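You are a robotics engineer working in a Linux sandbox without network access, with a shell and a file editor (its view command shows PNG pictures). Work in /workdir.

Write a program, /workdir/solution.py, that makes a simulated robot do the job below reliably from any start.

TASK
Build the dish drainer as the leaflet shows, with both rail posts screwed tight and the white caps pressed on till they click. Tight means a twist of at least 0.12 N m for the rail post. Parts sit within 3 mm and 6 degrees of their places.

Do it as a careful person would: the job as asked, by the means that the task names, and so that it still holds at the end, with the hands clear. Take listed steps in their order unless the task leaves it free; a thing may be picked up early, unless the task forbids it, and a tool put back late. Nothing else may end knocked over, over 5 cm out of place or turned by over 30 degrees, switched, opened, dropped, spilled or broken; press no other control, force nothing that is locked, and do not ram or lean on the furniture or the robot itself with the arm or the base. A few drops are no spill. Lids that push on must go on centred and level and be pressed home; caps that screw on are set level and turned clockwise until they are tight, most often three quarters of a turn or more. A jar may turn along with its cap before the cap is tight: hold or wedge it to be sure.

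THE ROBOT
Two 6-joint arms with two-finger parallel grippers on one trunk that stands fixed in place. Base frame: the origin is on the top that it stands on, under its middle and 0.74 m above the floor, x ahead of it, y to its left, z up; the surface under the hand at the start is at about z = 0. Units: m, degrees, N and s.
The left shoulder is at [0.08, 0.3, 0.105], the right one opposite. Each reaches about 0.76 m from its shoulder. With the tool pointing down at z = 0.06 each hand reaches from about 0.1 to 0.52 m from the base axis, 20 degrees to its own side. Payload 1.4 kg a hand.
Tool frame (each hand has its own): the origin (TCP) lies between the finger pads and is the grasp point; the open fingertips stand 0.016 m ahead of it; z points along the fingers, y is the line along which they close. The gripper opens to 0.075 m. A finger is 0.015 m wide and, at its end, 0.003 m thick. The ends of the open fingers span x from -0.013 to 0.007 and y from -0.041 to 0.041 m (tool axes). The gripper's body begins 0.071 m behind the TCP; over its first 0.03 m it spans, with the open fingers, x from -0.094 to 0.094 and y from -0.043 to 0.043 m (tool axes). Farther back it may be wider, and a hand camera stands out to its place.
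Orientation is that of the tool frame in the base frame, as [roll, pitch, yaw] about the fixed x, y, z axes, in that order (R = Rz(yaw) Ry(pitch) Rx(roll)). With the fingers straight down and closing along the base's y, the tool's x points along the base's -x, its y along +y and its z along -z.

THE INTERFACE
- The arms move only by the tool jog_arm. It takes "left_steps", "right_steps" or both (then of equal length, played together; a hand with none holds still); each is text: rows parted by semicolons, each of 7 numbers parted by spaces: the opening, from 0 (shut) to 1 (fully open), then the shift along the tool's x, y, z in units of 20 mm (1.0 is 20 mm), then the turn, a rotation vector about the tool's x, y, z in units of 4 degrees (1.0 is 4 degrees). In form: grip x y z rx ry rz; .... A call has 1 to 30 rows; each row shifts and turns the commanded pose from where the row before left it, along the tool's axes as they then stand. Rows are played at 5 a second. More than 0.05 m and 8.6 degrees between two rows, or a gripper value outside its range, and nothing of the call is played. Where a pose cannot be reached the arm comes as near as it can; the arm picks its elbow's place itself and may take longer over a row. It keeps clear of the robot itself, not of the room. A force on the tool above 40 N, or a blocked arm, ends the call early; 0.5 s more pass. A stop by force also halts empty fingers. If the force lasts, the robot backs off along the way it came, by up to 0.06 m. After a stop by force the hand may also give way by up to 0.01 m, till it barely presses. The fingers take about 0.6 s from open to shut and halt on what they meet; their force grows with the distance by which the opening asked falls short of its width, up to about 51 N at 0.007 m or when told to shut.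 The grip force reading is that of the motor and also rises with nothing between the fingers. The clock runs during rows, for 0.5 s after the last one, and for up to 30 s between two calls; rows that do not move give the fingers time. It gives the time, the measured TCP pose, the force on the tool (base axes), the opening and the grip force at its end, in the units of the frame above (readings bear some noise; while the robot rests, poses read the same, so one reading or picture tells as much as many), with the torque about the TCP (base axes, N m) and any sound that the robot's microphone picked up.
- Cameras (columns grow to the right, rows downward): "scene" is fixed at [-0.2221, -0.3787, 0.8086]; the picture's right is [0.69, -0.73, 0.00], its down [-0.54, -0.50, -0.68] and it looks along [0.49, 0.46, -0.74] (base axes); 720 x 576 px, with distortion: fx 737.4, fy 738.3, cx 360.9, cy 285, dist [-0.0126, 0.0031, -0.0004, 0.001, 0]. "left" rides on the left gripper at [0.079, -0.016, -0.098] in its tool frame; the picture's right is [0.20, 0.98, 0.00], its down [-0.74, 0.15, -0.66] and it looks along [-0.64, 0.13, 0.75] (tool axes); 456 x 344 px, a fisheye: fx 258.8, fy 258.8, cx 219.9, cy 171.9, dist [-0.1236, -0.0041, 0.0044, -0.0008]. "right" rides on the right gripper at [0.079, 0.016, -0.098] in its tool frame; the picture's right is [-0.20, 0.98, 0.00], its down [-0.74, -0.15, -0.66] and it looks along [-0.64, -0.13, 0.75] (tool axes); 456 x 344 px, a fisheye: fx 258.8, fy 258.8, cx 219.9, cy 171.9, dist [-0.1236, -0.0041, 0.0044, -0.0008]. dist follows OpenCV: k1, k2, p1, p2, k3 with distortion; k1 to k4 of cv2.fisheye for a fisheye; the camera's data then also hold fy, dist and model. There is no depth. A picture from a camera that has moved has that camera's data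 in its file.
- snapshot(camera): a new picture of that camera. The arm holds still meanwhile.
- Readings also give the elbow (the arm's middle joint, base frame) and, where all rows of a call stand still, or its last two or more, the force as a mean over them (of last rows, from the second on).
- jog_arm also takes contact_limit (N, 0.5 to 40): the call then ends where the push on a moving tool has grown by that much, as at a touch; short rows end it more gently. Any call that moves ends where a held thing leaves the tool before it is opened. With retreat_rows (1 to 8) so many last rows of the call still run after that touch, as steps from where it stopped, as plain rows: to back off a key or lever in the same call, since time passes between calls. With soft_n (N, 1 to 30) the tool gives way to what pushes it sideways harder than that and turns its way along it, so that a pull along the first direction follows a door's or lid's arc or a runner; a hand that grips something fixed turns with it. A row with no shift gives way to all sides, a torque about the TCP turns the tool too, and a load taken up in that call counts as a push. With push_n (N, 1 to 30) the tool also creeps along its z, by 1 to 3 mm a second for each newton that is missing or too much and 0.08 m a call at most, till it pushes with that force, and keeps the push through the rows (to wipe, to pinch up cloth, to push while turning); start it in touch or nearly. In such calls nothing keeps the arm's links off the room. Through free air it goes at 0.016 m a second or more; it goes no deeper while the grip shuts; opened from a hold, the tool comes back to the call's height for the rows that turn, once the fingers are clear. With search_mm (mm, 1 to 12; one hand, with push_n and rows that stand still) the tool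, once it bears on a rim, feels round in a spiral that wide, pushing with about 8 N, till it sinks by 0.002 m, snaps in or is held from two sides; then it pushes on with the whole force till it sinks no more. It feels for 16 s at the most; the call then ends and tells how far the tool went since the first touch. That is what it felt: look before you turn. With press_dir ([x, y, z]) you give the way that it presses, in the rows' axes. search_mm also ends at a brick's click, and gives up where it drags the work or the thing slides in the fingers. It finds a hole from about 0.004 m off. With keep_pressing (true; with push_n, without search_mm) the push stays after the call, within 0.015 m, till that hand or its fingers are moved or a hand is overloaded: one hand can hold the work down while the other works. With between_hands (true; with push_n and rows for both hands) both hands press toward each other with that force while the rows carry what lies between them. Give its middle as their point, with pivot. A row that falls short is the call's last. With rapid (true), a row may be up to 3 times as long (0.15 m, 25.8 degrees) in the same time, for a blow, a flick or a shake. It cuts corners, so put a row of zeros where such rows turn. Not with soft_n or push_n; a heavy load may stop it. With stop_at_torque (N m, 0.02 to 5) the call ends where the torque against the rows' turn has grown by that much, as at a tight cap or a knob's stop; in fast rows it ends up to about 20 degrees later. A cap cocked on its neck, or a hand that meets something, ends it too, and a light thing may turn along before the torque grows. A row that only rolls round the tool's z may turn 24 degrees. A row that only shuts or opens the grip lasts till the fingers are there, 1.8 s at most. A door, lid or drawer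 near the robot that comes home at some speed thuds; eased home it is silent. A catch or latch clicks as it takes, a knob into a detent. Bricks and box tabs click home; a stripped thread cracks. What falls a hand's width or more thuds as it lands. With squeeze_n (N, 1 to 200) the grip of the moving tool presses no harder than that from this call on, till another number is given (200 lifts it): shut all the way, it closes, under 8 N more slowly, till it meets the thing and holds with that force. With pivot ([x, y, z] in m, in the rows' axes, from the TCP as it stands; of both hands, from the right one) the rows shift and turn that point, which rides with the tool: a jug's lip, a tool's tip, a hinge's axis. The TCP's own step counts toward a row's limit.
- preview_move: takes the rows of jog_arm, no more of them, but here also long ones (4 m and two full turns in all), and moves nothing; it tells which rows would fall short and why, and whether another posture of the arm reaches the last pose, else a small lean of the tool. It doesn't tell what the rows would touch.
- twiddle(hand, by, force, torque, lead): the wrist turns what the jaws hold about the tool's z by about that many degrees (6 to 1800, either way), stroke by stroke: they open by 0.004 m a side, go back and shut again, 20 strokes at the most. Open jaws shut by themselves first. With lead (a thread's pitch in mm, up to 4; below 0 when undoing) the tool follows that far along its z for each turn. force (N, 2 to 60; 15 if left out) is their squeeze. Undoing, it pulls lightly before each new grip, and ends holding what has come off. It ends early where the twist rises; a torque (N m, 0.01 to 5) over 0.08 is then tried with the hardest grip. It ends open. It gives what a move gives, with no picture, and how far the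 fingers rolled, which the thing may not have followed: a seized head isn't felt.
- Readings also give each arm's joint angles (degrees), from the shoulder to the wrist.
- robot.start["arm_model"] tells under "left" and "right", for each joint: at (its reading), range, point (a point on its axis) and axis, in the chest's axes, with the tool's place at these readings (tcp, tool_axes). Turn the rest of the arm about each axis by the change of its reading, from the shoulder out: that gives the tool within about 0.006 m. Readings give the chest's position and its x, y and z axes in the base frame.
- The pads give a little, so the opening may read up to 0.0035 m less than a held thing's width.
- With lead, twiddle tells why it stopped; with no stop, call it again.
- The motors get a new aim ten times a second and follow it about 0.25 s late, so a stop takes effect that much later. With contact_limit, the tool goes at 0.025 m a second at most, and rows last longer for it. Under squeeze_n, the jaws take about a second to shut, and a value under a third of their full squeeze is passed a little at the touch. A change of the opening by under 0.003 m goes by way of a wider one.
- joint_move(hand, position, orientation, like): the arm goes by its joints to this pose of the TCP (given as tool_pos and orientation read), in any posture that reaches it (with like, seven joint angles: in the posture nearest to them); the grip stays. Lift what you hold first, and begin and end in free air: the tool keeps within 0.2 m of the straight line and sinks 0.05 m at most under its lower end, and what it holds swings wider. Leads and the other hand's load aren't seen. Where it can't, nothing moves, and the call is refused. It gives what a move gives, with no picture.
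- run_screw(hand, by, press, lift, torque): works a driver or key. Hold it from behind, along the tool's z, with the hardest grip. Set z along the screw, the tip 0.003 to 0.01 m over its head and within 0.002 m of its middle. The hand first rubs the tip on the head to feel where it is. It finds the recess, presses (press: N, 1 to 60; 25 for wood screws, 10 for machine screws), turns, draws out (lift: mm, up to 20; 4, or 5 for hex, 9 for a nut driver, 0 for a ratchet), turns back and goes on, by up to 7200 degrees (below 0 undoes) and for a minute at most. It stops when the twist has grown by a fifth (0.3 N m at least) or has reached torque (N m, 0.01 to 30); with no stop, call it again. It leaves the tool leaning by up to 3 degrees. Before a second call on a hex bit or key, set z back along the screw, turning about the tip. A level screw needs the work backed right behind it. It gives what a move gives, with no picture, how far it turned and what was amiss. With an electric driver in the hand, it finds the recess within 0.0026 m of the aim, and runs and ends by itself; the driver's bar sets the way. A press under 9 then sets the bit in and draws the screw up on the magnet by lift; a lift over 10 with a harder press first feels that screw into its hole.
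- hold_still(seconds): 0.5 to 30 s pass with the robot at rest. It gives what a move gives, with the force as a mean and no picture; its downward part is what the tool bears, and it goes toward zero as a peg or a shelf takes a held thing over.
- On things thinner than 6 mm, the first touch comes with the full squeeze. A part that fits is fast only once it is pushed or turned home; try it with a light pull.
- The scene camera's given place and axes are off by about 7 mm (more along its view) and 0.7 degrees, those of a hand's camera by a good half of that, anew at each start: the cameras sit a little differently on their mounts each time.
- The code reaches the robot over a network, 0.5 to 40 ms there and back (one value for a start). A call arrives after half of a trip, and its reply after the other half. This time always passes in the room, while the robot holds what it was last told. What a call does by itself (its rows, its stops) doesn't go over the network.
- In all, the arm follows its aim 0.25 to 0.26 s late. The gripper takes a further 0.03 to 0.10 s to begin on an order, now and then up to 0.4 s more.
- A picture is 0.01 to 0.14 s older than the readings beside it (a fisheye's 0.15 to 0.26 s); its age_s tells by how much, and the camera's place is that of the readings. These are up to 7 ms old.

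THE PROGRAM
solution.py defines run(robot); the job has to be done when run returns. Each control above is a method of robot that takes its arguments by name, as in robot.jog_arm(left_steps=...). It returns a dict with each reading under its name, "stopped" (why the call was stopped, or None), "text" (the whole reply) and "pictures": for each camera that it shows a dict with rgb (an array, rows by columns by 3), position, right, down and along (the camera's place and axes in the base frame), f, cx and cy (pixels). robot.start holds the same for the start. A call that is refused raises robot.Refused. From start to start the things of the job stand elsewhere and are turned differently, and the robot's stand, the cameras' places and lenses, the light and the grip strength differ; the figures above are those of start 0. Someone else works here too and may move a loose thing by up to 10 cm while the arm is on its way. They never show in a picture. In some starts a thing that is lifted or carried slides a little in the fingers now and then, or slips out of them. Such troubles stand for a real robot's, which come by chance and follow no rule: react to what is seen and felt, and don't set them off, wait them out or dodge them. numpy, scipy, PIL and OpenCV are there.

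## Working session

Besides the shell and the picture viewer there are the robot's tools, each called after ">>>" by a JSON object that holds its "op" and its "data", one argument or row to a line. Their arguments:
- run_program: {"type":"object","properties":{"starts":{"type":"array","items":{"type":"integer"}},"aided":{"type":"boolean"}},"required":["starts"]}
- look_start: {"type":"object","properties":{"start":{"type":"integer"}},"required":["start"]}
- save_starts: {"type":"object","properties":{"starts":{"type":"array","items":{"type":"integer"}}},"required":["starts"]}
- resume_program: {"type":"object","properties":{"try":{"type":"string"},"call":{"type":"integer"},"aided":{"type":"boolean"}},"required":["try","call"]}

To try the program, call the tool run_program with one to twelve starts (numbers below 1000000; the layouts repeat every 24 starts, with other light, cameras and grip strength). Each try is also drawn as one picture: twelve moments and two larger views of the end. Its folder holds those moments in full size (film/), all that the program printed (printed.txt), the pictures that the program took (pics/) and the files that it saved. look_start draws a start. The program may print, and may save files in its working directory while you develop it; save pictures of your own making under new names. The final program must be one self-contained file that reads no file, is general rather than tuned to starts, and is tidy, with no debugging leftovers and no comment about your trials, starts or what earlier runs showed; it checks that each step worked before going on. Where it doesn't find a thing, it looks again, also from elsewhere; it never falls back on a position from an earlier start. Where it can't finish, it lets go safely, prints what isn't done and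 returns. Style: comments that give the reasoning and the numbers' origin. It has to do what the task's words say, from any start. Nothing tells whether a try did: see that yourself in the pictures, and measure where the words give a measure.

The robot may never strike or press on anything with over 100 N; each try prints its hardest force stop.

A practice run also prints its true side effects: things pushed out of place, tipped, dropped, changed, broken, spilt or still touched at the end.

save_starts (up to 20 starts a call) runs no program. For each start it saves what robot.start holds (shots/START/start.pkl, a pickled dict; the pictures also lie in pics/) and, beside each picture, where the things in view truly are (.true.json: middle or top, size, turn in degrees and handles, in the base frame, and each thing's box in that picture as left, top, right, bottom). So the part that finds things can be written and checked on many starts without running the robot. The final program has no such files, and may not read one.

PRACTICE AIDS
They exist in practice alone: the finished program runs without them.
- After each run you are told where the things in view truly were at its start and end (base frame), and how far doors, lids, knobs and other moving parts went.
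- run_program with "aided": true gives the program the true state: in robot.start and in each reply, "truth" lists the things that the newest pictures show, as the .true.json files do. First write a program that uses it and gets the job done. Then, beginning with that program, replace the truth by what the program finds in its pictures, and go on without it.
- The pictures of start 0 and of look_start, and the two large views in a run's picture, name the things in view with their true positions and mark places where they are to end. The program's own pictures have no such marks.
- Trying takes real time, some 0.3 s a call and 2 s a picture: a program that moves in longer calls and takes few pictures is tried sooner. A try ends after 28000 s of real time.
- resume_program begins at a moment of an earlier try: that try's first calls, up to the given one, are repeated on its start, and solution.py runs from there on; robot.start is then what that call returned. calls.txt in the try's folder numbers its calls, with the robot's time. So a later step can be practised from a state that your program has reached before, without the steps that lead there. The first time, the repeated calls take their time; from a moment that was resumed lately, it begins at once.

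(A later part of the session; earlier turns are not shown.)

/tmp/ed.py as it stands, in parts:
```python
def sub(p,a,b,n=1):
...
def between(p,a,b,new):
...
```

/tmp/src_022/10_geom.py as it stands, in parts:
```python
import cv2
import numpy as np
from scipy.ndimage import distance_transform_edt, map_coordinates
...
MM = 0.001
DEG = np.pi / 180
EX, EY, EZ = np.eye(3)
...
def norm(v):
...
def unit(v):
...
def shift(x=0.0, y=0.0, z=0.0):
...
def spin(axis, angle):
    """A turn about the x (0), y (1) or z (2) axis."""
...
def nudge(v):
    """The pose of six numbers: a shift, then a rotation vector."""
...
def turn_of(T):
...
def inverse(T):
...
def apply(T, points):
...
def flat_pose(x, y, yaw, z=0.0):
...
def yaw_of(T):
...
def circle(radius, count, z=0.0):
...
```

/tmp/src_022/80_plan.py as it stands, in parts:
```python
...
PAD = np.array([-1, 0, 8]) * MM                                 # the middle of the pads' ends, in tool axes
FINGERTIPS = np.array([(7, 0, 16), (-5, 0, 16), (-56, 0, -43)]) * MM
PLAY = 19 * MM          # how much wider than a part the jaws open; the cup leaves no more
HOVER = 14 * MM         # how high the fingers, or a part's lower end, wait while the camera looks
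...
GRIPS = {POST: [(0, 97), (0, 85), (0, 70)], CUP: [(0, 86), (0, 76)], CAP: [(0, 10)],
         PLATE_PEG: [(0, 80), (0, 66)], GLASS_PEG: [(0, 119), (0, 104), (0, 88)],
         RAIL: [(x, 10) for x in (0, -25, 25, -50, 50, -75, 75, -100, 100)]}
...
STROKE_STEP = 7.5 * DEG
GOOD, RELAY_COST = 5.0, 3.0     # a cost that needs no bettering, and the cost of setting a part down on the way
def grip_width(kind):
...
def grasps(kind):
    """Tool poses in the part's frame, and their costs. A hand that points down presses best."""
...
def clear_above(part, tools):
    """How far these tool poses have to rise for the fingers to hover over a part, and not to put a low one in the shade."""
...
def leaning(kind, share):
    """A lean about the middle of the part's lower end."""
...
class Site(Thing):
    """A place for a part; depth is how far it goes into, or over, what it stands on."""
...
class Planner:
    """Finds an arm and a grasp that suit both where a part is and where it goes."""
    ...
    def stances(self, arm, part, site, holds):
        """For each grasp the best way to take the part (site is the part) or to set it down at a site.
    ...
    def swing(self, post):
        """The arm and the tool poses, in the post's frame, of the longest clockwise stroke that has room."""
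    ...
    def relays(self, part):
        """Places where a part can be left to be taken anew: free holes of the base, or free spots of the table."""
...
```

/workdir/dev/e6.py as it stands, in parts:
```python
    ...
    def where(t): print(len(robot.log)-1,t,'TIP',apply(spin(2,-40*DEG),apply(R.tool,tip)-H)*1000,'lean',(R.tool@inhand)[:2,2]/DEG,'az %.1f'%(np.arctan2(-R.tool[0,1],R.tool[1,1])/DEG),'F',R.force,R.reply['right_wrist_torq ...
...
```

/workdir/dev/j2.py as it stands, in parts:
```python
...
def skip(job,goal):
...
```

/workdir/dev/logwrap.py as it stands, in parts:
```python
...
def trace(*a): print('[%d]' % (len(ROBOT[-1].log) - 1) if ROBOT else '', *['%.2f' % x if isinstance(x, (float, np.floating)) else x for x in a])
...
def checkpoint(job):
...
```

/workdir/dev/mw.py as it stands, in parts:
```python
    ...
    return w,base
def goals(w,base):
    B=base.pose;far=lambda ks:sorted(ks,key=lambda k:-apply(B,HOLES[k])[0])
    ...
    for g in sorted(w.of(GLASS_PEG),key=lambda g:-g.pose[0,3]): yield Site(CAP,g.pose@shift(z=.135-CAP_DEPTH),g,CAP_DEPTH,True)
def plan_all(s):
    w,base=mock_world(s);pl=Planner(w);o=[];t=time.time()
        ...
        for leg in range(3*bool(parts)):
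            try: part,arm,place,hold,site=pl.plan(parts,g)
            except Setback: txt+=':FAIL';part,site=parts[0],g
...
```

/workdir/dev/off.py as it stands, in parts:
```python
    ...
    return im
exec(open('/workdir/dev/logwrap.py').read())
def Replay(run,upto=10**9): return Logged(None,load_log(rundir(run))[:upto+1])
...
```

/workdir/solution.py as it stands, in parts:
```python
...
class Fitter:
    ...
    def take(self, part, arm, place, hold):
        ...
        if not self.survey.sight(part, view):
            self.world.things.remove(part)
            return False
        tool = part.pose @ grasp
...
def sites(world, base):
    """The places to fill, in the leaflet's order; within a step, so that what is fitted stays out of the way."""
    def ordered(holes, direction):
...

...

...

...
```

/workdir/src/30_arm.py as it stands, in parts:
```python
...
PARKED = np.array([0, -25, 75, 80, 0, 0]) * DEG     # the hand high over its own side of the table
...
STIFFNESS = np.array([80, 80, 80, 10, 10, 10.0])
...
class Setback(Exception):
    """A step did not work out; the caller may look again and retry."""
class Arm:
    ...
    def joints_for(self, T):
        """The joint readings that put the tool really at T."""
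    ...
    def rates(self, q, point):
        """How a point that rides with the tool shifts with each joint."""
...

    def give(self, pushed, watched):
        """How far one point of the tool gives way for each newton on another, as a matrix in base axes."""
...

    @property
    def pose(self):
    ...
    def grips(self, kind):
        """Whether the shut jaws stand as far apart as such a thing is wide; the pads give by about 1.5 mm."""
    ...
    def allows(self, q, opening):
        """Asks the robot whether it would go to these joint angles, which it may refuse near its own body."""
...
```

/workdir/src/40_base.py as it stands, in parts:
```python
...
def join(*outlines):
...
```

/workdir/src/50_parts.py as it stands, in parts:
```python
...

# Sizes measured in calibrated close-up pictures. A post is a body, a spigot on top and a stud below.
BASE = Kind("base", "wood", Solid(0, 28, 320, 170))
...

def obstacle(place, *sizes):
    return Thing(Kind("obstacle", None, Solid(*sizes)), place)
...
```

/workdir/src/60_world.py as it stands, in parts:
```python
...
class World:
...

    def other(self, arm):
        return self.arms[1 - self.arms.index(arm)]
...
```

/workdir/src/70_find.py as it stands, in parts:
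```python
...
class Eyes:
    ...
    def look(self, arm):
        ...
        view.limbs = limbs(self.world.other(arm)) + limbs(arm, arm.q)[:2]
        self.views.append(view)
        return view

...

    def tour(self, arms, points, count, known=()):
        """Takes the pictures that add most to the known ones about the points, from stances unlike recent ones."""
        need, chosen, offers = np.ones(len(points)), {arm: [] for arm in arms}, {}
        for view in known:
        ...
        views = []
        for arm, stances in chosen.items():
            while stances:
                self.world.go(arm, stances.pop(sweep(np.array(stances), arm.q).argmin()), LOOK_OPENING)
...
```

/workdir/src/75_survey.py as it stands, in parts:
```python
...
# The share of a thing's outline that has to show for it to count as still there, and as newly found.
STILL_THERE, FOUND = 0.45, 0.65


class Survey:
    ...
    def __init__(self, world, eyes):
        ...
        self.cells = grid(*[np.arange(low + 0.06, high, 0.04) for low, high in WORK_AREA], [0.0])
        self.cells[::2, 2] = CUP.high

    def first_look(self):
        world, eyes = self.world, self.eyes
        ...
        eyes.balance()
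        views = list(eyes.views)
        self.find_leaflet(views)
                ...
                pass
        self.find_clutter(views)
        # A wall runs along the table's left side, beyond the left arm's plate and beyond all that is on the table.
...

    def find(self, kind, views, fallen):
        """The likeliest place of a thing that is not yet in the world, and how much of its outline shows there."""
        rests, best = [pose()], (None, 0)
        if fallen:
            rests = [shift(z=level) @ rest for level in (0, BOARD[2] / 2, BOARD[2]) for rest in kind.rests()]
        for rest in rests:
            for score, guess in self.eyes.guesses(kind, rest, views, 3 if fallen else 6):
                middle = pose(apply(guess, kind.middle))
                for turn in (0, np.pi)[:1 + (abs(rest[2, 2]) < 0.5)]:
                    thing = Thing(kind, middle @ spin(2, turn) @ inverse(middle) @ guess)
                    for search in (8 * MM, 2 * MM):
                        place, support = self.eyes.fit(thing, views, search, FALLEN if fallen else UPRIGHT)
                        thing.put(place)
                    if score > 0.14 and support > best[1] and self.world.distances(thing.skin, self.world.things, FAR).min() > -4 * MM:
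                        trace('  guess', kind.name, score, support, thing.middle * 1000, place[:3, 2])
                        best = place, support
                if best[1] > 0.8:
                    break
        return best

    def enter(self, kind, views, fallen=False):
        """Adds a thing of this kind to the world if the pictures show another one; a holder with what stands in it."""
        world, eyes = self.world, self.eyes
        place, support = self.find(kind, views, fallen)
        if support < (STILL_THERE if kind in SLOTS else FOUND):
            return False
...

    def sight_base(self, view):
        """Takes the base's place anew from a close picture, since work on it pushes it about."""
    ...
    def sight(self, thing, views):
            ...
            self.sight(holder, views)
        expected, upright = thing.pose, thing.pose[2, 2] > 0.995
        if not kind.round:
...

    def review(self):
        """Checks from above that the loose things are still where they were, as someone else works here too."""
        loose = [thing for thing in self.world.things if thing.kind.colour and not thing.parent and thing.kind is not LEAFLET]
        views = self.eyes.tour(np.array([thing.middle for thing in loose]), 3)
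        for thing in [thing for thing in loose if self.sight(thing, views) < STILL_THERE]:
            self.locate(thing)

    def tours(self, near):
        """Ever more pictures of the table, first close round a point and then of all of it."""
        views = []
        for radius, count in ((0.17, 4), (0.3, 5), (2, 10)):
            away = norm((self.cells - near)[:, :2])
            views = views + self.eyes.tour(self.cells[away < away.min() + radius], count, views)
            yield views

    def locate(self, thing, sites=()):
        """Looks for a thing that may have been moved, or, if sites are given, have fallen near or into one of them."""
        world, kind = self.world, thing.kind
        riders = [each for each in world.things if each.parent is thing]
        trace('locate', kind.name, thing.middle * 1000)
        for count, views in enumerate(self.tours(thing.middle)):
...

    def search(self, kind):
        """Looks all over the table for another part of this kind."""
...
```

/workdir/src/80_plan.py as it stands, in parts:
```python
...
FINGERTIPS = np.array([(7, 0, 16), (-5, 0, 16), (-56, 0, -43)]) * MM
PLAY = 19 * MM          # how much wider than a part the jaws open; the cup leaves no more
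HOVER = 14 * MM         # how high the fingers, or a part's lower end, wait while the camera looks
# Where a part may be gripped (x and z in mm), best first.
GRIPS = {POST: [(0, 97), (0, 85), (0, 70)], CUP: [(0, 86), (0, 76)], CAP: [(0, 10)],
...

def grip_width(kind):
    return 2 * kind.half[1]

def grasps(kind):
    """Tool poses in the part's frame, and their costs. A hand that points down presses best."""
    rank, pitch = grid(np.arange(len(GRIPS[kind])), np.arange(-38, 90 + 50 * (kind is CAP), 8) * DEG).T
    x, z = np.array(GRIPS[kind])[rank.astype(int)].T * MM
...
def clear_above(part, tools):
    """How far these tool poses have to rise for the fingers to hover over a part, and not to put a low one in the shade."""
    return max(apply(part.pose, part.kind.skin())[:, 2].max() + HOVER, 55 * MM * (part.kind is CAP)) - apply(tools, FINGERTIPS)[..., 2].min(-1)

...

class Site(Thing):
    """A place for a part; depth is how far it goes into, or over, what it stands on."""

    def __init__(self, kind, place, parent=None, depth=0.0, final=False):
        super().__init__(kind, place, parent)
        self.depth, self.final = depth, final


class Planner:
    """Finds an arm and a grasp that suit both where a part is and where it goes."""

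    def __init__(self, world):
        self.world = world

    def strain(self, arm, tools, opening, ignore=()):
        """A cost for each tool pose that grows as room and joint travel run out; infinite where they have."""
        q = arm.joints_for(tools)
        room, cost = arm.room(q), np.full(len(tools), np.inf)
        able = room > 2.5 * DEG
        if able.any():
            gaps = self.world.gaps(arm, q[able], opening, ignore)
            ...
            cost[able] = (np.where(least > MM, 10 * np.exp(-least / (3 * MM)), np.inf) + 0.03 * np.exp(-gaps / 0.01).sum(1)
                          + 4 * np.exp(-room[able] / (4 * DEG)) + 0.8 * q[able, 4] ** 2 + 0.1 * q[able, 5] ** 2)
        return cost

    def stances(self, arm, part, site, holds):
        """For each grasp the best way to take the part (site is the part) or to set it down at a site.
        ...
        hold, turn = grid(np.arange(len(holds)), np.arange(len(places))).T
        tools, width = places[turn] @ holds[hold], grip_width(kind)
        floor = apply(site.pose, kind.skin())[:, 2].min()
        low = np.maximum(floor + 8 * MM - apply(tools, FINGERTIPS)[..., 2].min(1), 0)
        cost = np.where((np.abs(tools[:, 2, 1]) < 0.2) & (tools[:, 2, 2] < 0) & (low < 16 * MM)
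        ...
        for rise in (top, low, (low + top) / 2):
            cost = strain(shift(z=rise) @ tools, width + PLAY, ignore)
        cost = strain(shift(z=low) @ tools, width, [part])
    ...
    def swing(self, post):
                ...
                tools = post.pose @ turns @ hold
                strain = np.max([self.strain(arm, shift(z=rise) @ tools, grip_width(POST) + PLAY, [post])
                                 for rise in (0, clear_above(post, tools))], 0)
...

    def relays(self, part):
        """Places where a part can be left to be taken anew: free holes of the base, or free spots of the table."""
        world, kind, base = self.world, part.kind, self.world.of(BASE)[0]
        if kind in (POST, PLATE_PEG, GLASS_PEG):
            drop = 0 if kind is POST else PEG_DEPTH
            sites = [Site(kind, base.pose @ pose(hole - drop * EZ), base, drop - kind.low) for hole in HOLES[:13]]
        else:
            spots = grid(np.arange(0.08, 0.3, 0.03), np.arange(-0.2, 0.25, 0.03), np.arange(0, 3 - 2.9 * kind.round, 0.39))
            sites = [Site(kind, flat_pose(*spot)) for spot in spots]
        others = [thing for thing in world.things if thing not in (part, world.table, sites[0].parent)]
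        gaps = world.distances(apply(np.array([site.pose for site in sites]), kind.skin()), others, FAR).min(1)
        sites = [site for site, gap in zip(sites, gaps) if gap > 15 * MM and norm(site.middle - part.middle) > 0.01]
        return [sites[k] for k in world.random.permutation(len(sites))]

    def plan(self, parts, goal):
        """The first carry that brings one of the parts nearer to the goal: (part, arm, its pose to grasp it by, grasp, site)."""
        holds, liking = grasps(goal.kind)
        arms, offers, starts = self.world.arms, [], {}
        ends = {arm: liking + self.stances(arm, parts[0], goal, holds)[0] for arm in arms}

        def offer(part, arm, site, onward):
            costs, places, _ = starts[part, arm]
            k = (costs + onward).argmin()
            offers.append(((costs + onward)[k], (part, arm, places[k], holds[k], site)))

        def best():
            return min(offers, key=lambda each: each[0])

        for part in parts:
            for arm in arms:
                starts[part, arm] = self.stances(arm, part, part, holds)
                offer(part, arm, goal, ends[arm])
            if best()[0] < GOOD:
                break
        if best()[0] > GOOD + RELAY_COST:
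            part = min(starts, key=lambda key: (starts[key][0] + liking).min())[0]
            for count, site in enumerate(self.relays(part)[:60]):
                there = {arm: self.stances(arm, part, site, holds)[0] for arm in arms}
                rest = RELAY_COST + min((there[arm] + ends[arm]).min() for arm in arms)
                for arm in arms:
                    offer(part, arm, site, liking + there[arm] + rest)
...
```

```bash
cd /workdir && cat > /tmp/e.py <<'E'
exec(open('/workdir/dev/ed.py').read())
between('75_survey.py','    def find(self, kind','    def enter(self','''    def find(self, kind, views, fallen):
        """The likeliest place of a thing that is not yet in the world, and how much of its outline shows there.

        A fallen thing may lie any way up: on the table, on the base, or slanting across the base's edge.
        """
        levels, best = [(0, LEVEL), (BOARD[2], LEVEL), (BOARD[2] / 2, SLANTING)], (None, 0)
        for (z, spread), rest in product(levels, kind.rests()) if fallen else [(levels[0], pose())]:
            for score, guess in self.eyes.guesses(kind, shift(z=z) @ rest, views, 3 if fallen else 6):
                if score < 0.14:
                    break
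                middle = pose(apply(guess, kind.middle))
                for turn in (0, np.pi)[:1 + (abs(rest[2, 2]) < 0.5)]:
                    thing = Thing(kind, middle @ spin(2, turn) @ inverse(middle) @ guess)
                    for search in (8 * MM, 2 * MM):
                        place, support = self.eyes.fit(thing, views, search, spread)
                        thing.put(place)
                    support -= 0.05 * (spread is SLANTING)
                    if support > best[1]:
                        trace('  guess', kind.name, score, support, thing.middle * 1000, place[:3, 2])
                        best = place, support
                if best[1] > 0.8:
                    break
        return best

''')
sub('75_survey.py','expected, upright = thing.pose, thing.pose[2, 2] > 0.995','expected = thing.pose')
sub('70_find.py','UPRIGHT','LEVEL',None);sub('70_find.py','FALLEN','SLANTING')
sub('10_geom.py','import cv2\n','from collections import namedtuple\nfrom contextlib import contextmanager\nfrom itertools import product\n\nimport cv2\n')
sub('70_find.py','''    def tour(self, arms, points, count, known=()):
        """Takes the pictures that add most to the known ones about the points, from stances unlike recent ones."""
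''','''    def tour(self, points, count, known=(), arm=None):
        """Takes the pictures that add most to the known ones about the points, from stances unlike recent ones."""
        arms = [arm] if arm else [arm for arm in self.world.arms if not arm.held]
''')
sub('70_find.py','''        for arm, stances in chosen.items():
''','''        for arm, stances in sorted(chosen.items(), key=lambda each: -sweep(each[0].q, PARKED)):
''')
sub('70_find.py','''        self.views.append(view)
''','''        self.views = self.views[-40:] + [view]
''')
sub('60_world.py','''    def other(self, arm):''','''    @contextmanager
    def without(self, *things):
        """Takes things out of the room for a while, so that they hide nothing."""
        self.things = [thing for thing in self.things if thing not in things]
        yield
        self.things += things

    def other(self, arm):''')
sub('50_parts.py','''def obstacle(place''','''class Site(Thing):
    """A place for a part; depth is how far it goes into, or over, what it stands on."""

    def __init__(self, kind, place, parent=None, depth=0.0):
        super().__init__(kind, place, parent)
        self.depth, self.final = depth, parent is not None and parent.kind is BASE

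    def has(self, part):
        """Whether the part's lower end is in this place, if not yet all the way."""
        gap = (part.pose - self.pose)[:3, 3]
        return norm(gap[:2]) < 6 * MM and abs(gap[2]) < self.depth - 2 * MM and part.pose[2, 2] > 0.9


def slots(holder):
    """The places in a holder."""
    return [Site(kind, holder.pose @ pose(np.array(at) * MM), holder, holder.kind.high - at[2] * MM - kind.low)
            for kind, at in SLOTS[holder.kind]]


def obstacle(place''')
# ---- planner
P='80_plan.py'
sub(P,'''PLAY = 19 * MM          # how much wider than a part the jaws open; the cup leaves no more
''','''PLAY = 19 * MM          # how much wider than a part the jaws open; the cup leaves no more
NARROW_PLAY = 10 * MM   # the same where there is no room for that
''')
between(P,'def grip_width','def grasps','')
sub(P,'np.arange(-38, 90 + 50 * (kind is CAP), 8)','np.arange(-86, 95 + 45 * (kind is CAP), 8)')
sub(P,'''    return max(apply(part.pose, part.kind.skin())[:, 2].max() + HOVER,''','''    return max(part.skin[:, 2].max() + HOVER,''')
between(P,'class Site(Thing)','class Planner','''# One pick and place: the part's pose to grasp it by, the tool's pose in that frame, and the jaws' opening.
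Carry = namedtuple("Carry", "part arm place hold opening site")


''')
sub(P,'''        self.world = world

''','''        self.world, self.shunned = world, []

    def shun(self, arm, q):
        """Makes a stance that has failed, and those like it, dearer."""
        self.shunned.append((arm, q))

''')
sub(P,'''0.1 * q[able, 5] ** 2)
''','''0.1 * q[able, 5] ** 2
                          + sum(3 * np.exp(-(sweep(q[able], bad) / 0.04) ** 2) for who, bad in self.shunned if who is arm))
''')
sub(P,'def stances(self, arm, part, site, holds):','def stances(self, arm, part, site, holds, play=PLAY):')
sub(P,'holds[hold], grip_width(kind)','holds[hold], kind.width')
sub(P,'''        floor = apply(site.pose, kind.skin())[:, 2].min()
        low = np.maximum(floor +''','''        low = np.maximum(site.skin[:, 2].min() +''')
sub(P,'width + PLAY, ignore','width + play, ignore',2)
sub(P,'grip_width(POST)','POST.width')
between(P,'    def relays(self',None,'''    def relays(self, part):
        """Places where a part can be left to be taken anew: free holes of its holder, or free spots of the table."""
        world, kind = self.world, part.kind
        sites = [site for holder in world.of(*SLOTS) for site in slots(holder) if site.kind is kind]
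        spots = world.random.uniform([0.06, -0.22, -np.pi], [0.32, 0.28, np.pi], (300, 3))
        rests = kind.rests()[:2] if part.pose[2, 2] < -0.5 else kind.rests()[:1]
        sites += [Site(kind, flat_pose(*spot) @ rest) for spot in spots for rest in rests]

        def free(site):
            others = [thing for thing in world.things if thing not in (part, world.table, site.parent)]
            return world.distances(site.skin, others, FAR).min() > 15 * MM and norm(site.middle - part.middle) > 0.01

        return islice(filter(free, sites), 60)

    def choose(self, parts, goal):
        """The cheapest carry that brings one of the parts to the goal, or to a place from which it can get there."""
        kind, arms, offers, starts = goal.kind, self.world.arms, [], {}
        holds, liking = grasps(kind)
        held = parts[0].parent in arms
        if held:
            holds, liking = np.r_[[inverse(parts[0].local)], holds], np.r_[0, liking]
        ends = {arm: liking + self.stances(arm, parts[0], goal, holds)[0] for arm in arms}

        def offer(start, site, onward):
            (part, arm, play), (costs, places) = start, starts[start]
            k = (costs + onward).argmin()
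            offers.append(((costs + onward)[k], Carry(part, arm, places[k], holds[k], kind.width + play, site)))

        def best():
            return min(offers, key=lambda each: each[0])

        for play, part in product((PLAY, NARROW_PLAY), parts):
            for arm in arms:
                if held:
                    costs, places = np.where((np.arange(len(holds)) == 0) & (arm.held is part), 0, np.inf), [None] * len(holds)
                else:
                    costs, places, _ = self.stances(arm, part, part, holds, play)
                starts[part, arm, play] = costs + 1.5 * (play < PLAY), places
                offer((part, arm, play), goal, ends[arm])
            if best()[0] < GOOD:
                break
        part = min(starts, key=lambda start: (starts[start][0] + liking).min())[0]
        able = [start for start in starts if start[0] is part and np.isfinite(starts[start][0]).any()]
        if best()[0] > GOOD + RELAY_COST and able:
            for count, site in enumerate(self.relays(part)):
                there = {arm: self.stances(arm, part, site, holds)[0] for arm in arms}
                rest = RELAY_COST + min((there[arm] + ends[arm]).min() for arm in arms)
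                for start in able:
                    offer(start, site, liking + there[start[1]] + rest)
                if best()[0] < GOOD + RELAY_COST + 0.5 * count:
                    break
        self.cost = best()[0]  # trace
        if np.isinf(best()[0]):
            trace('no plan', [round(float(s[0].min()), 1) for s in starts.values()], [round(float(e.min()), 1) for e in ends.values()])
            raise Setback(f"no grasp brings the {kind.name} to its place")
        return best()[1]

    def plan(self, parts, goal):
        """The cheapest carry whose grasp the robot itself allows."""
        for _ in range(30):
            carry = self.choose(parts, goal)
            if carry.arm.held:
                return carry
            q = carry.arm.joints_for(carry.place @ carry.hold)
            if carry.arm.allows(q, carry.opening + 6 * MM):
                return carry
            trace('  refused', carry.arm.side, q / DEG)
            self.shun(carry.arm, q)
        raise Setback(f"the {goal.kind.name} lies too close to the robot")
''')
sub('10_geom.py','import product','import islice, product')
E
python3 /tmp/e.py
cat > src/85_fit.py <<'E'


# ---------------------------------------------------------------- fitting parts

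# A leaning end catches in its hole from 0 to 9 mm short of it. Where it lands, try by try (mm along and across the drag):
LANDINGS = [(-4, 0), (-7, 0), (-5, 2.5), (-5, -2.5), (-9, 0)]
PUSHES = (6.0, 15.0, 22.0)  # N; most parts sink under the first, and a cap clicks at about 12 N
MAX_BEND = 10 * DEG         # the farthest that a push may take a joint's aim from the joint
SCREW_SQUEEZE = 42.0        # N; the pads slip round a post at about 0.3 N m then, which is tight and spares the thread
TIGHT = 0.14                # N m beyond the wrist's own friction; the task asks for 0.12
SEATED = 2.2 * MM           # the task allows 3 mm, and the pictures tell a height to within 1 mm


class Fitter:
    """The hand work: taking a part, easing it into its place, and making it fast."""

    def __init__(self, world, eyes, survey, planner):
        self.world, self.eyes, self.survey, self.planner = world, eyes, survey, planner

    def take(self, carry):
        """Grips a part; tells False, before touching it, if it has to be planned for anew."""
        part, arm, kind = carry.part, carry.arm, carry.part.kind
        planned = carry.place @ carry.hold
        grasp = inverse(part.pose) @ planned
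        self.world.go(arm, arm.joints_for(shift(z=clear_above(part, planned)) @ planned), carry.opening)
        if not self.survey.sight(part, [self.eyes.look(arm)]) > STILL_THERE:
            self.survey.doubt(part)
        tool = part.pose @ grasp
        if norm((tool - planned)[:3, 3]) > 9 * MM:
            return False
        spare = apply(tool, FINGERTIPS)[:, 2].min() - part.skin[:, 2].min()
        # A low part leaves no room for an error in height, so the fingertips go on till they touch what it lies on.
        rises = np.r_[np.arange(clear_above(part, tool), 14 * MM, -7 * MM), np.array([11, 8, 5.5, 3, 1, 0]) * MM]
        arm.move(arm.joints_for(shift(z=rises - (spare + 2 * MM) * (spare < 8 * MM)) @ tool))
        trace('  at', apply(inverse(arm.pose), tool[:3, 3]) * 1000, 'tips', (apply(arm.pose, FINGERTIPS)[:, 2].min() - part.skin[:, 2].min()) * 1000, arm.force)
        arm.grip(0.0, squeeze_n=200)
        trace('  gripped', arm.width * 1000, arm.reply[arm.side + '_gripper_force'])
        if not arm.grips(kind):
            self.survey.doubted.append(part)
            raise Setback(f"the {kind.name} is not between the fingers")
        # The jaws centre the part and square it to their pads.
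        local = inverse(arm.pose) @ tool
        local = pose(local[:3, 3] * [1, 0, 1]) @ spin(1, turn_of(local)[1]) @ inverse(carry.hold)
        part.put(arm.pose @ local, arm)
        arm.held, arm.heard = part, ""
        return True

    def see_held(self, arm, view):
        """Finds how far the part has slid or turned between the pads."""
        part, tool, expected = arm.held, arm.pose, arm.held.pose
        axis = expected[:3, 0 if part.kind is RAIL else 2]
        frame = pose(apply(tool, PAD), np.c_[axis, np.cross(tool[:3, 1], axis), tool[:3, 1]])
        spread = np.array([2 * MM, 1 * MM, 0.5 * MM, 0.1 * DEG, 0.5 * DEG, 1.5 * DEG])
        along = part.kind.half.max() / 4
        place, support = self.eyes.fit(part, [view], (along, 2 * MM), spread, True, frame)
        if support < FOUND:
            for turned in frame @ spin(2, np.arange(-21, 22, 3) * DEG):
                part.put(turned @ inverse(frame) @ expected, arm)
                other, share = self.eyes.fit(part, [view], (along, 7 * MM), spread, True, turned)
                if share - 0.1 > support:
                    place, support = other, share - 0.1
        trace('  held', support, (apply(place, part.kind.low * EZ) - apply(expected, part.kind.low * EZ)) @ frame[:3, :3] * 1000, turn_of(place @ inverse(expected)) @ frame[:3, :3] / DEG)
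        part.put(place if support > 0.5 else expected, arm)

    def approach(self, arm, site, way):
        """Brings the held part over its place, and looks at both. way(place, side) gives the part's pose there."""
        part = arm.held
        (cost,), (place,), (side,) = self.planner.stances(arm, part, site, inverse(part.local)[None])
        if np.isinf(cost):
            raise Setback(f"the {part.kind.name} cannot be placed as it is held")
        turn = inverse(site.pose) @ place
        self.world.go(arm, arm.joints_for(way(place, side) @ inverse(part.local)))
        view = self.eyes.look(arm)
        if site.parent and self.survey.sight(site.parent, [view]) < STILL_THERE:
            self.survey.doubt(site.parent)
        self.see_held(arm, view)
        return site.pose @ turn, side

    def set_down(self, arm, site):
        """Lowers the held part onto the table till it rests there."""
        place = self.approach(arm, site, lambda place, _: shift(z=HOVER) @ place)[0]
        rises = np.array([11, 8, 5, 2, 0, -2, -3]) * MM
        arm.move(arm.joints_for(shift(z=rises) @ place @ inverse(arm.held.local)))

    def offer(self, arm, site, landing):
        """Starts the held part in its place; tells whether it went in.

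        Holes have no lead-in and the arm is good to a millimetre or two only. So the part lands leaning, short of
        its place, is dragged till its low edge catches, and is stood up there with a little wiggle.
        """
        part, kind = arm.held, arm.held.kind

        def axes(place, side):
            """Along the drag, across it, and up. Parts with a hole are dragged against their lean."""
            toward = unit((place @ leaning(kind, side))[:3, 2] * [1, 1, 0]) * (-1 if kind in (CAP, RAIL) else 1)
            return np.array([toward, np.cross(EZ, toward), EZ])

        def poses(place, side, rows):
            """Rows give the lower end's way along the drag and height over the rim in mm, and the share of the lean."""
            return np.array([pose([way, landing[1], height + site.depth / MM] @ axes(place, side) * MM)
                             @ place @ leaning(kind, side * share) for way, height, share in rows])

        stance = self.approach(arm, site, lambda *stance: poses(*stance, [(landing[0], HOVER / MM, 1)])[0])
        self.eyes.calibration.loosen(1.5 * MM)
        frame, end = axes(*stance), apply(part.local, kind.low * EZ)

        def move(rows, forces, still=0):
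            """Gives where the lower end has got to, in mm."""
            path = arm.joints_for(poses(*stance, rows) @ inverse(part.local))
            arm.move(path, forces=forces @ frame, point=end, still=still)
            gap = frame @ (apply(arm.pose, end) - apply(site.pose, (kind.low + site.depth) * EZ)) / MM
            trace('    end', gap, frame[:2] @ part.pose[:3, 2] / DEG, frame @ arm.force)
            return gap

        give = frame @ arm.give(end) @ frame.T
        trace('  offer side', stance[1], landing, 'give', give[2] * 1000, np.diag(give)[:2] * 1000)
        landed = move([(landing[0], z, 1) for z in (11, 7, 4, 1, -2)], np.outer([0, 0, 0, -1, -2], EZ))
        # The soft wrist turns a push along the drag into a rise; the downward force has to outweigh that.
        ways = np.linspace(min(landed[0], -2), 2, 4 + int(max(-landed[0], 0) / 2))[1:]
        drag = np.minimum(1.3 + 0.6 * np.arange(len(ways)), 2.5)
        down = np.clip((drag * give[2, 0] + 3 * MM) / give[2, 2], 2.5, 6)
        wiggle = (-1) ** np.arange(len(ways)) * 0.3
        dragged = move([(way, landed[2] - 1, 1) for way in ways], np.c_[drag, wiggle, -down], 1)
        if dragged[0] > 9 and dragged[2] > landed[2] - 2:
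            return False
        # Way, depth and lean of the end; force along the drag, across it, and up.
        rows = np.array([(1, -3, 0.8, 2, 0.8, -4), (1, -4, 0.6, 2, -0.8, -4), (1, -5, 0.4, 2, 0.8, -4), (1, -6, 0.2, 1.5, -0.8, -4),
                         (0, -7, 0, 1, 0.8, -4), (0, -8, 0, 0, -0.8, -4), (0, -9, 0, 0, 0, -4)])
        stood = move(rows[:, :3] + [0, landed[2], 0], rows[:, 3:])
        return stood[2] < min(landed[2], 1) - 4.5

    def press(self, arm, site):
        """Pushes the started part home along its axis, so that the loose base is not shoved; tells whether it is in."""
        part, kind = arm.held, arm.held.kind
        point = apply(part.local, kind.low * EZ)

        def height():
            return (part.pose - site.pose)[2, 3]

        for push in PUSHES:
            end = pose(apply(arm.pose, point))
            upright = end @ nudge(np.r_[0, 0, 0, np.cross(part.pose[:3, 2], EZ)]) @ inverse(end) @ arm.pose
            path = arm.joints_for(shift(z=-max(height(), MM) * np.array([0.4, 0.7] + [1] * 7)) @ upright)
            push = min(push, MAX_BEND / np.abs(arm.rates(arm.q, point)[2] / STIFFNESS).max())
            # A little sideways force that goes round frees a part that has jammed askew.
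            forces = np.outer(np.r_[np.linspace(4, push, 6), push, push / 2, 2], -EZ)
            arm.move(path, forces=forces + np.r_[circle(1.0, 3), circle(1.0, 3), np.zeros((3, 3))], point=point)
            trace('  pressed', push, (part.pose - site.pose)[:3, 3] * 1000, part.pose[:2, 2] / DEG, arm.force, arm.heard)
            if "snap" in arm.heard if kind is CAP else abs(height()) < 2.5 * MM:
                return True
            if height() < (-7 if kind is CAP else 0) * MM:
                break
        return -7 * MM < height() < site.depth - 4 * MM

    def start_thread(self, arm, site):
        """Turns the post a little under a push, after which it stands by itself."""
        post, turns = arm.held, spin(2, -np.arange(STROKE_STEP, FIRST_TURN + DEG, STROKE_STEP))
        place = shift(z=THREAD) @ site.pose @ spin(2, yaw_of(inverse(site.pose) @ post.pose))
        arm.move(arm.joints_for(place @ turns @ inverse(post.local)), forces=-PUSHES[0] * EZ, point=post.local[:3, 3], still=1)
        trace('  started', (post.pose - site.pose)[:3, 3] * 1000, arm.force)
        return (post.pose - site.pose)[2, 3] < THREAD + 4 * MM

    def place(self, arm, site):
        """Puts the held part in a place and lets go of it."""
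        part = arm.held
        fasten = self.start_thread if part.kind is POST and site.final else self.press
        if not site.depth:
            self.set_down(arm, site)
        elif not (site.has(part) and fasten(arm, site)):
            if not any(self.offer(arm, site, landing) and fasten(arm, site) for landing in LANDINGS):
                raise Setback(f"the {part.kind.name} does not go into its place")
        arm.grip(part.kind.width + PLAY)
        part.put(site.pose, site.parent)
        arm.held = None

    def screw(self, post):
        """Turns the started post clockwise, stroke by stroke, till it is down and two strokes running find it tight."""
        (arm, stroke), opening = self.planner.swing(post), POST.width + PLAY
        trace('  stroke', arm.side, len(stroke), np.arcsin(norm(stroke[0][:2, 2])) / DEG)
        self.world.go(arm, arm.joints_for(post.pose @ stroke[0]), opening)
        friction, tight = 0.08, 0
        # The thread takes about four turns.
        for count in range(int(2400 * DEG / ((len(stroke) - 1) * STROKE_STEP))):
            self.eyes.calibration.loosen(1.5 * MM)
            view = self.eyes.look(arm)
            if self.survey.sight_base(view) < STILL_THERE:
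                self.survey.doubt(post.parent)
            if tight >= (5 if self.offset(post, [view]) > SEATED else 2):
                return
            path = arm.joints_for(post.pose @ stroke)
            arm.grip(0.0, squeeze_n=SCREW_SQUEEZE)
            if not arm.grips(POST):
                self.survey.doubted.append(post)
                raise Setback("the post is not between the fingers")
            arm.move(path[1:], forces=-(2.0 if count else 5.0) * EZ, point=inverse(stroke[0])[:3, 3])
            tight = tight + 1 if arm.twist > friction + TIGHT else 0
            trace('  turned', arm.twist, friction, arm.force, (arm.pose - post.pose @ stroke[-1])[:3, 3] * 1000, arm.reply.get('heard'))
            arm.grip(opening)
            arm.move(path[-2::-1], still=1)
            # The way back, with open jaws, shows the wrist's own friction.
            friction = (friction + max(-arm.twist, 0.06)) / 2
        raise Setback("the post does not get tight")

    def offset(self, part, views):
        """How far a part on the base is above or below its place; not a number if the pictures do not show it."""
        frame = pose(part.pose[:3, 3], np.c_[EZ, EX, EY])
        spread = np.array([3 * MM, 0.3 * MM, 0.3 * MM, 0.3 * DEG, 0.5 * DEG, 0.5 * DEG])
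        place, support = self.eyes.fit(part, views, (12 * MM, 0.1 * MM), spread, True, frame)
        trace('  seated', support, (place - part.pose)[:3, 3] * 1000, place[:2, 2] / DEG)
        return np.abs(apply(place, part.kind.skin()) - part.skin)[:, 2].max() if support > 0.55 else np.nan

    def confirm(self, arm, part):
        """Checks that a part sits in its place: a cap by its click, the others by a picture, or by some from elsewhere."""
        if part.kind is CAP:
            if "snap" not in arm.heard:
                raise Setback("the cap has not clicked")
            return
        for look in (lambda: [self.eyes.look(arm)], lambda: self.eyes.tour(part.skin[::5], 3)):
            views = look()
            self.survey.sight(part.parent, views)
            if self.offset(part, views) < SEATED:
                return
        raise Setback(f"the {part.kind.name} is not seen to sit in its place")
E
cat > src/90_job.py <<'E'


# ---------------------------------------------------------------- the job

TRIES = 12      # for each step; a regrasp, or a part that is found elsewhere, also takes one


def sites(base):
    """The places to fill, in the leaflet's order; within a step, so that what is fitted stays out of the way."""
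    def ordered(holes, direction):
        return [HOLES[k] for k in sorted(holes, key=lambda k: apply(base.pose, HOLES[k]) @ direction)]

    steps = [(POST, ordered(POST_HOLES, -EY), 0, -POST.low),
             (RAIL, [HOLES[POST_HOLES].mean(0)], 2 * POST.half[2], POST.high - 2 * POST.half[2]),
             (CUP, [RECESS], -CUP_DEPTH, CUP_DEPTH),
             (PLATE_PEG, ordered(BACK_ROW, EY) + ordered(FRONT_ROW, EY), -PEG_DEPTH, PEG_DEPTH),
             (GLASS_PEG, ordered(GLASS_HOLES, -EX), -PEG_DEPTH, PEG_DEPTH),
             (CAP, ordered(GLASS_HOLES, -EX), GLASS_PEG.high - PEG_DEPTH - CAP_DEPTH, CAP_DEPTH)]
    return [Site(kind, base.pose @ pose(hole + z * EZ), base, depth) for kind, holes, z, depth in steps for hole in holes]


class Job:
    def __init__(self, robot):
        self.robot, self.world = robot, World(robot)
        for arm in self.world.arms:
            arm.find_mount(robot.start["pictures"][arm.side])
        self.eyes = Eyes(self.world, robot.start["pictures"])
        self.survey, self.planner = Survey(self.world, self.eyes), Planner(self.world)
        self.fitter = Fitter(self.world, self.eyes, self.survey, self.planner)
        self.ends = []      # where the part in the hand comes from and is going

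    def persist(self, step, *arguments):
        """Repeats a step till it tells that it is done; after a setback, it goes on from how things are then."""
        self.planner.shunned, self.survey.vouched = [], []
        for _ in range(TRIES):
            try:
                self.regroup()
                if step(*arguments):
                    return True
            except (Setback, self.robot.Refused) as setback:
                trace('SETBACK')
                print(f"Setback: {setback}.")
                for arm in self.world.arms:
                    self.planner.shun(arm, arm.q)
        return False

    def regroup(self):
        """Frees the hands of what they are not meant to hold, and looks for what has slipped out or is in doubt."""
        for arm in self.world.arms:
            part = arm.held
            if part and not arm.grips(part.kind):
                print(f"The {part.kind.name} has slipped out of the {arm.side} hand.")
                arm.held = None
                part.put(part.pose)
                part.fallen_near = self.ends
                self.survey.doubted.append(part)
            if not arm.held and not arm.opening:
                arm.grip(arm.width + PLAY)
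        self.survey.resolve()

    def advance(self, goal):
        """Carries a part to the goal, or nearer to it; tells whether it is fitted."""
        world, fitter = self.world, self.fitter
        parts = [part for part in world.of(goal.kind) if not part.fitted]
        if not parts:
            self.survey.search(goal.kind)
            return False
        # What is in hand or half in comes first, then what lies about on the base, then what is nearest.
        parts.sort(key=lambda part: (part.parent is not None, norm(part.middle[:2] - [0.15, 0.05])))
        parts = [part for part in parts if part.parent in world.arms or goal.has(part)][:1] or parts
        part, arm = parts[0], None
        if not (goal.kind is POST and part.parent is goal.parent and goal.has(part)):
            carry = self.planner.plan(parts, goal)
            part, arm = carry.part, carry.arm
            trace(goal.kind.name, arm.side, 'pitch', np.arctan2(carry.hold[0, 2], -carry.hold[2, 2]) / DEG, 'cost', self.planner.cost, part.middle * 1000, 'to', carry.site.middle * 1000, 't', arm.reply['clock'])
            if not arm.held:
                self.ends = [Site(goal.kind, part.pose, part.parent), carry.site]
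                if not fitter.take(carry):
                    return False
            fitter.place(arm, carry.site)
            if carry.site is not goal:
                return False
        if goal.kind is POST:
            fitter.screw(part)
        else:
            fitter.confirm(arm, part)
        part.fitted = True
        return True

    def withdraw(self):
        """Puts down what is still in a hand, and takes the hands away."""
        for arm in sorted(self.world.arms, key=lambda arm: -sweep(arm.q, PARKED)):
            if arm.held:
                hold = inverse(arm.held.local)[None]
                self.fitter.place(arm, min(self.planner.relays(arm.held),
                                           key=lambda site: self.planner.stances(arm, arm.held, site, hold)[0][0]))
            self.world.park(arm)
        return True

    def build(self):
        """Gives the names of the parts that are not fitted."""
        if not self.survey.base and not self.persist(self.survey.first_look):
            return ["all parts"]
        goals = sites(self.survey.base)
        for count, goal in enumerate(goals):
            if skip(self, goal): continue  # trace
            checkpoint(self)  # trace
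            if count and (goal.kind is not goals[count - 1].kind or goal.kind in (POST, CAP)):
                self.persist(self.survey.review)
            if not self.persist(self.advance, goal):
                return [goal.kind.name for goal in goals[count:]]
        return []


def run(robot):
    job = Job(robot)
    missing = job.build()
    job.persist(job.withdraw)
    print(f"Not fitted: {', '.join(missing)}." if missing else "The dish drainer is built.")
E
cat > /tmp/e.py <<'E'
exec(open('/workdir/dev/ed.py').read())
S='75_survey.py'
sub(S,'''        self.cells[::2, 2] = CUP.high
''','''        self.cells[::2, 2] = CUP.high
        self.doubted, self.vouched = [], []
''')
between(S,'    def review(self)','    def tours(self','''    def review(self):
        """Checks from above that the loose things are still where they were, as someone else works here too."""
        loose = [thing for thing in self.world.things if thing.kind.colour and not thing.parent and thing.kind is not LEAFLET]
        views = self.eyes.tour(np.array([thing.middle for thing in loose]), 3)
        self.doubted += [thing for thing in loose if self.sight(thing, views) < STILL_THERE]
        self.resolve()
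        return True

    def doubt(self, thing):
        """Breaks off a step because a close picture does not show a thing, unless others have just shown it there."""
        if thing not in self.vouched:
            self.doubted.append(thing)
            raise Setback(f"the {thing.kind.name} does not show where it was")

    def resolve(self):
        while self.doubted:
            self.locate(self.doubted[-1])
            self.doubted.pop()

''')
between(S,'    def locate(self','    def search(self','''    def locate(self, thing):
        """Looks for a thing that may have been moved or have fallen. A part that is nowhere to be seen is forgotten."""
        world, kind, middle = self.world, thing.kind, thing.middle
        riders = [each for each in world.things if each.parent is thing]
        sites = thing.fallen_near or [Site(kind, thing.pose, thing.parent)]
        tumbled = bool(thing.fallen_near or thing.parent) or abs(thing.pose[2, 3]) > MM
        trace('locate', kind.name, thing.middle * 1000)
        for count, views in enumerate(self.tours(middle)):
            if thing.parent and not count and self.sight(thing.parent, views) < STILL_THERE:
                self.locate(thing.parent)
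            with world.without(thing):
                fits = []
                for site in sites:
                    trial = Thing(kind, site.pose, site.parent)
                    fits.append((np.nan_to_num(self.sight(trial if thing.fallen_near else thing, views)) + 0.1, trial))
            with world.without(thing, *riders):
                place, support = self.find(kind, views, kind in GRIPS and (tumbled or count > 0))
''')
E
echo
```

```text
(no output)
```

```bash
cd /workdir && cat > /tmp/e.py <<'E'
exec(open('/workdir/dev/ed.py').read())
S='75_survey.py'
sub(S,'''        self.cells[::2, 2] = CUP.high
''','''        self.cells[::2, 2] = CUP.high
        self.doubted, self.vouched = [], []
''')
sub(S,'''STILL_THERE, FOUND = 0.45, 0.65
''','''STILL_THERE, FOUND = 0.45, 0.65
STOCK = {LONG_HOLDER: 1, SHORT_HOLDER: 1, RAIL: 1, CUP: 1, CAP: 3, POST: 2, GLASS_PEG: 3, PLATE_PEG: 10}
''')
between(S,'        views = list(eyes.views)','        self.find_clutter(views)','''        views = eyes.views
        if not world.of(LEAFLET):
            self.find_leaflet(views)
        if not self.take_stock(views):
            views = eyes.tour(self.cells, 12)
            self.take_stock(views)
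''')
between(S,'    def find(self, kind','    def sight_base','''    def take_stock(self, views):
        """Enters what the pictures show of the job's things; tells whether all of them are known then."""
        world = self.world
        for kind, count in STOCK.items():
            while len(world.of(kind)) < count:
                thing = self.find(kind, views, fallen=kind in (POST, GLASS_PEG, PLATE_PEG))
                if not thing:
                    break
                world.add(thing)
                if kind in SLOTS:
                    self.fill(thing, views)
        return all(len(world.of(kind)) >= count for kind, count in STOCK.items())

    def fill(self, holder, views):
        """Enters the parts that show in a holder, trying it both ways round."""
        world, trials = self.world, []
        for place in holder.pose @ spin(2, np.array([0, np.pi])):
            holder.put(place)
            parts = [Thing(site.kind, site.pose, holder) for site in sites(holder)]
            world.things += parts
            holder.put(self.eyes.fit(holder, views, 4 * MM)[0])
            trials.append((np.nan_to_num([self.eyes.fit(part, views, 2 * MM)[1] for part in parts]), parts, holder.pose))
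            del world.things[-len(parts):]
            trace('  holder', holder.pose[:2, 3] * 1000, yaw_of(holder.pose) / DEG, trials[-1][0])
        supports, parts, place = max(trials, key=lambda trial: trial[0].sum())
        holder.put(place)
        world.things += [part for part, support in zip(parts, supports) if support > 0.3]

    def find(self, kind, views, fallen):
        """A thing of this kind that the pictures show and the world does not yet hold, or None.

        A fallen part may have dropped into a hole, or lie any way up: on the table, on the base, or across its edge.
        """
        world, eyes = self.world, self.eyes
        # The pegs in a holder hide much of its outline.
        best, levels = (0.3 if kind in SLOTS else FOUND, None), [(0, LEVEL), (BOARD[2], LEVEL), (BOARD[2] / 2, SLANTING)]
        for site in [site for stand in world.of(BASE, *SLOTS) for site in sites(stand) if fallen and site.kind is kind]:
            if not any(site.has(part) for part in world.of(kind)):
                support = eyes.fit(site, views, 2 * MM)[1]
                if support > best[0]:
                    trace('  in hole', kind.name, support, site.middle * 1000)
                    best = support, Thing(kind, site.pose, site.parent)
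        for (z, spread), rest in product(levels, kind.rests()) if fallen else [(levels[0], pose())]:
            for score, guess in eyes.guesses(kind, shift(z=z) @ rest, views, 3 if fallen else 6):
                if score < 0.14:
                    break
                middle = pose(apply(guess, kind.middle))
                for turn in (0, np.pi)[:1 + (abs(rest[2, 2]) < 0.5)]:
                    thing = Thing(kind, middle @ spin(2, turn) @ inverse(middle) @ guess)
                    for search in (8 * MM, 2 * MM):
                        place, support = eyes.fit(thing, views, search, spread)
                        thing.put(place)
                    support -= 0.05 * (spread is SLANTING)
                    if support > best[0]:
                        trace('  guess', kind.name, score, support, thing.middle * 1000, place[:3, 2])
                        best = support, thing
                if best[0] > 0.8:
                    break
        return best[1]

''')
between(S,'    def review(self)','    def tours(self','''    def review(self):
        """Checks from above that the loose things are still where they were, as someone else works here too."""
        loose = [thing for thing in self.world.things if thing.kind.colour and not thing.parent and thing.kind is not LEAFLET]
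        views = self.eyes.tour(np.array([thing.middle for thing in loose]), 3)
        self.doubted += [thing for thing in loose if self.sight(thing, views) < STILL_THERE]
        self.resolve()
        return True

    def doubt(self, thing):
        """Breaks off a step because a close picture does not show a thing, unless others have just shown it there."""
        if thing not in self.vouched:
            self.doubted.append(thing)
            raise Setback(f"the {thing.kind.name} does not show where it was")

    def resolve(self):
        while self.doubted:
            self.locate(self.doubted[-1])
            self.doubted.pop()

''')
between(S,'    def locate(self',None,'''    def locate(self, thing):
        """Looks for a thing that may have been moved, or for a lost one, which is not in the world."""
        world, kind = self.world, thing.kind
        known, riders = thing in world.things, [each for each in world.things if each.parent is thing]
        trace('locate', kind.name, thing.middle * 1000)
        for count, views in enumerate(self.tours(thing.middle)):
            if thing.parent and self.sight(thing.parent, views) < STILL_THERE:
                return self.locate(thing.parent)
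            if known and self.sight(thing, views) > (STILL_THERE + FOUND) / 2:
                return self.vouched.append(thing)
            with world.without(thing, *riders):
                found = self.find(kind, views, fallen=kind in GRIPS and (count > 0 or not known))
            if found:
                place = found.pose
                if not kind.round and place[:3, 0] @ thing.pose[:3, 0] < 0:
                    place = place @ spin(2, np.pi)
                if thing is self.base:
                    self.eyes.calibration.replace(place)
                thing.put(place, found.parent)
                return None if known else world.things.append(thing)
        print(f"No {kind.name} is to be seen.")
        if known and kind in GRIPS:
            world.things.remove(thing)
''')
sub('60_world.py','''        self.things = [thing for thing in self.things if thing not in things]
        yield
        self.things += things
''','''        everything, self.things = self.things, [thing for thing in self.things if thing not in things]
        yield
        self.things = everything
''')
between('50_parts.py','def slots(holder)','def obstacle(place','''def sites(stand):
    """The places in a holder, or those on the base in the leaflet's order.

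    Within a step of the leaflet, the order keeps what is already fitted out of the hand's way.
    """
    def ordered(holes, direction):
        return [HOLES[k] for k in sorted(holes, key=lambda k: apply(stand.pose, HOLES[k]) @ direction)]

    if stand.kind is not BASE:
        return [Site(kind, stand.pose @ pose(np.array(at) * MM), stand, stand.kind.high - at[2] * MM - kind.low)
                for kind, at in SLOTS[stand.kind]]
    steps = [(POST, ordered(POST_HOLES, -EY), 0, -POST.low),
             (RAIL, [HOLES[POST_HOLES].mean(0)], 2 * POST.half[2], POST.high - 2 * POST.half[2]),
             (CUP, [RECESS], -CUP_DEPTH, CUP_DEPTH),
             (PLATE_PEG, ordered(BACK_ROW, EY) + ordered(FRONT_ROW, EY), -PEG_DEPTH, PEG_DEPTH),
             (GLASS_PEG, ordered(GLASS_HOLES, -EX), -PEG_DEPTH, PEG_DEPTH),
             (CAP, ordered(GLASS_HOLES, -EX), GLASS_PEG.high - PEG_DEPTH - CAP_DEPTH, CAP_DEPTH)]
    return [Site(kind, stand.pose @ pose(hole + z * EZ), stand, depth) for kind, holes, z, depth in steps for hole in holes]


''')
sub('50_parts.py','self.depth - 2 * MM','self.depth - 5 * MM')
sub('80_plan.py','''        sites = [site for holder in world.of(*SLOTS) for site in slots(holder)''','''        places = [site for holder in world.of(*SLOTS) for site in sites(holder)''')
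sub('80_plan.py','        sites += [Site(kind, flat','        places += [Site(kind, flat')
sub('80_plan.py','filter(free, sites)','filter(free, places)')
between('30_arm.py','    def give(self','    @property','''    def give(self, point):
        """How far a point of the tool gives way for each newton on it, as a matrix in base axes."""
        rates = self.rates(self.q, point)
        return rates @ (rates / STIFFNESS).T

''')
J='90_job.py'
between(J,'def sites(base)','class Job','')
sub(J,'''        self.ends = []      # where the part in the hand comes from and is going
''','')
sub(J,'''                part.fallen_near = self.ends
''','''                self.world.things.remove(part)
''')
sub(J,'''            self.survey.search(goal.kind)
            return False
''','''            self.survey.locate(Thing(goal.kind, goal.pose))
            return False
''')
between(J,'        # What is in hand or half in','        part, arm = parts[0], None','''        # What is in a hand, or on the base but not fitted, comes first; else the parts near the robot do.
        parts.sort(key=lambda part: norm(part.middle[:2] - [0.15, 0.05]))
        parts = ([part for part in parts if part.parent in world.arms]
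                 or [part for part in parts if part.parent is goal.parent or world.distances(part.skin, [goal.parent], FAR).min() < 2 * MM]
                 or parts)
''')
sub(J,'''            if not arm.held:
                self.ends = [Site(goal.kind, part.pose, part.parent), carry.site]
                if not fitter.take(carry):
                    return False
''','''            if not arm.held and not fitter.take(carry):
                return False
''')
F='85_fit.py'
sub(F,'return -7 * MM < height() < site.depth - 4 * MM','return abs(height()) < (7 if kind is CAP else 5) * MM')
sub(F,'''            if tight >= (5 if self.offset(post, [view]) > SEATED else 2):''','''            if tight >= (5 if self.height(post, [view]) > SEATED else 2):''')
between(F,'    def offset(self','    def confirm','''    def height(self, part, views):
        """How far the worst point of a part on the base is above its place; not a number if the pictures do not show it."""
        frame = pose(part.pose[:3, 3], np.c_[EZ, EX, EY])
        spread = np.array([3 * MM, 0.3 * MM, 0.3 * MM, 0.3 * DEG, 0.5 * DEG, 0.5 * DEG])
        place, support = self.eyes.fit(part, views, (12 * MM, 0.1 * MM), spread, True, frame)
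        trace('  seated', support, (place - part.pose)[:3, 3] * 1000, place[:2, 2] / DEG)
        return max((apply(place, part.kind.skin()) - part.skin)[:, 2], key=abs) if support > 0.55 else np.nan

''')
sub(F,'''            if self.offset(part, views) < SEATED:
                return
''','''            height = self.height(part, views)
            if abs(height) < SEATED:
                return
        part.put(shift(z=np.nan_to_num(height)) @ part.pose, part.parent)
        self.survey.doubted.append(part)
''')
sub('/workdir/dev/logwrap.py','''    job.build()
''','''    missing = job.build(); job.persist(job.withdraw); trace('END missing', missing, job.world.arms[0].reply['clock'])
''')
sub('/workdir/dev/mw.py','try: part,arm,place,hold,site=pl.plan(parts,g)','try: part,arm,place,hold,op,site=pl.choose(parts,g);txt+="n"*(op<g.kind.width+.015)')
between('/workdir/dev/mw.py','def goals(w,base)','def plan_all','')
sub('/workdir/dev/mw.py','goals(w,base)','sites(base)')
E
python3 /tmp/e.py && ./build.sh /dev/null && (python3 /tmp/b.py 0 > /tmp/b0.txt 2>&1 & python3 /tmp/b.py 1 > /tmp/b1.txt 2>&1; wait); cat /tmp/b0.txt /tmp/b1.txt | sort -n | sed -E 's/ [pg]:[LR]-?[0-9]+\/[12]//g'
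```

```text
                                                                                           ~~~~~~~~^^^
                                                                                           ~~~~~~~~^^^
    for s in (STARTS[int(sys.argv[1])::2] if len(sys.argv)==2 else map(int,sys.argv[2:])): plan_all(s)
    for s in (STARTS[int(sys.argv[1])::2] if len(sys.argv)==2 else map(int,sys.argv[2:])): plan_all(s)
  File "/tmp/b.py", line 2, in <module>
  File "/tmp/b.py", line 2, in <module>
  File "<string>", line 24, in plan_all
  File "<string>", line 24, in plan_all
Traceback (most recent call last):
Traceback (most recent call last):
TypeError: can't multiply sequence by non-int of type 'numpy.bool'
TypeError: can't multiply sequence by non-int of type 'numpy.bool'
```

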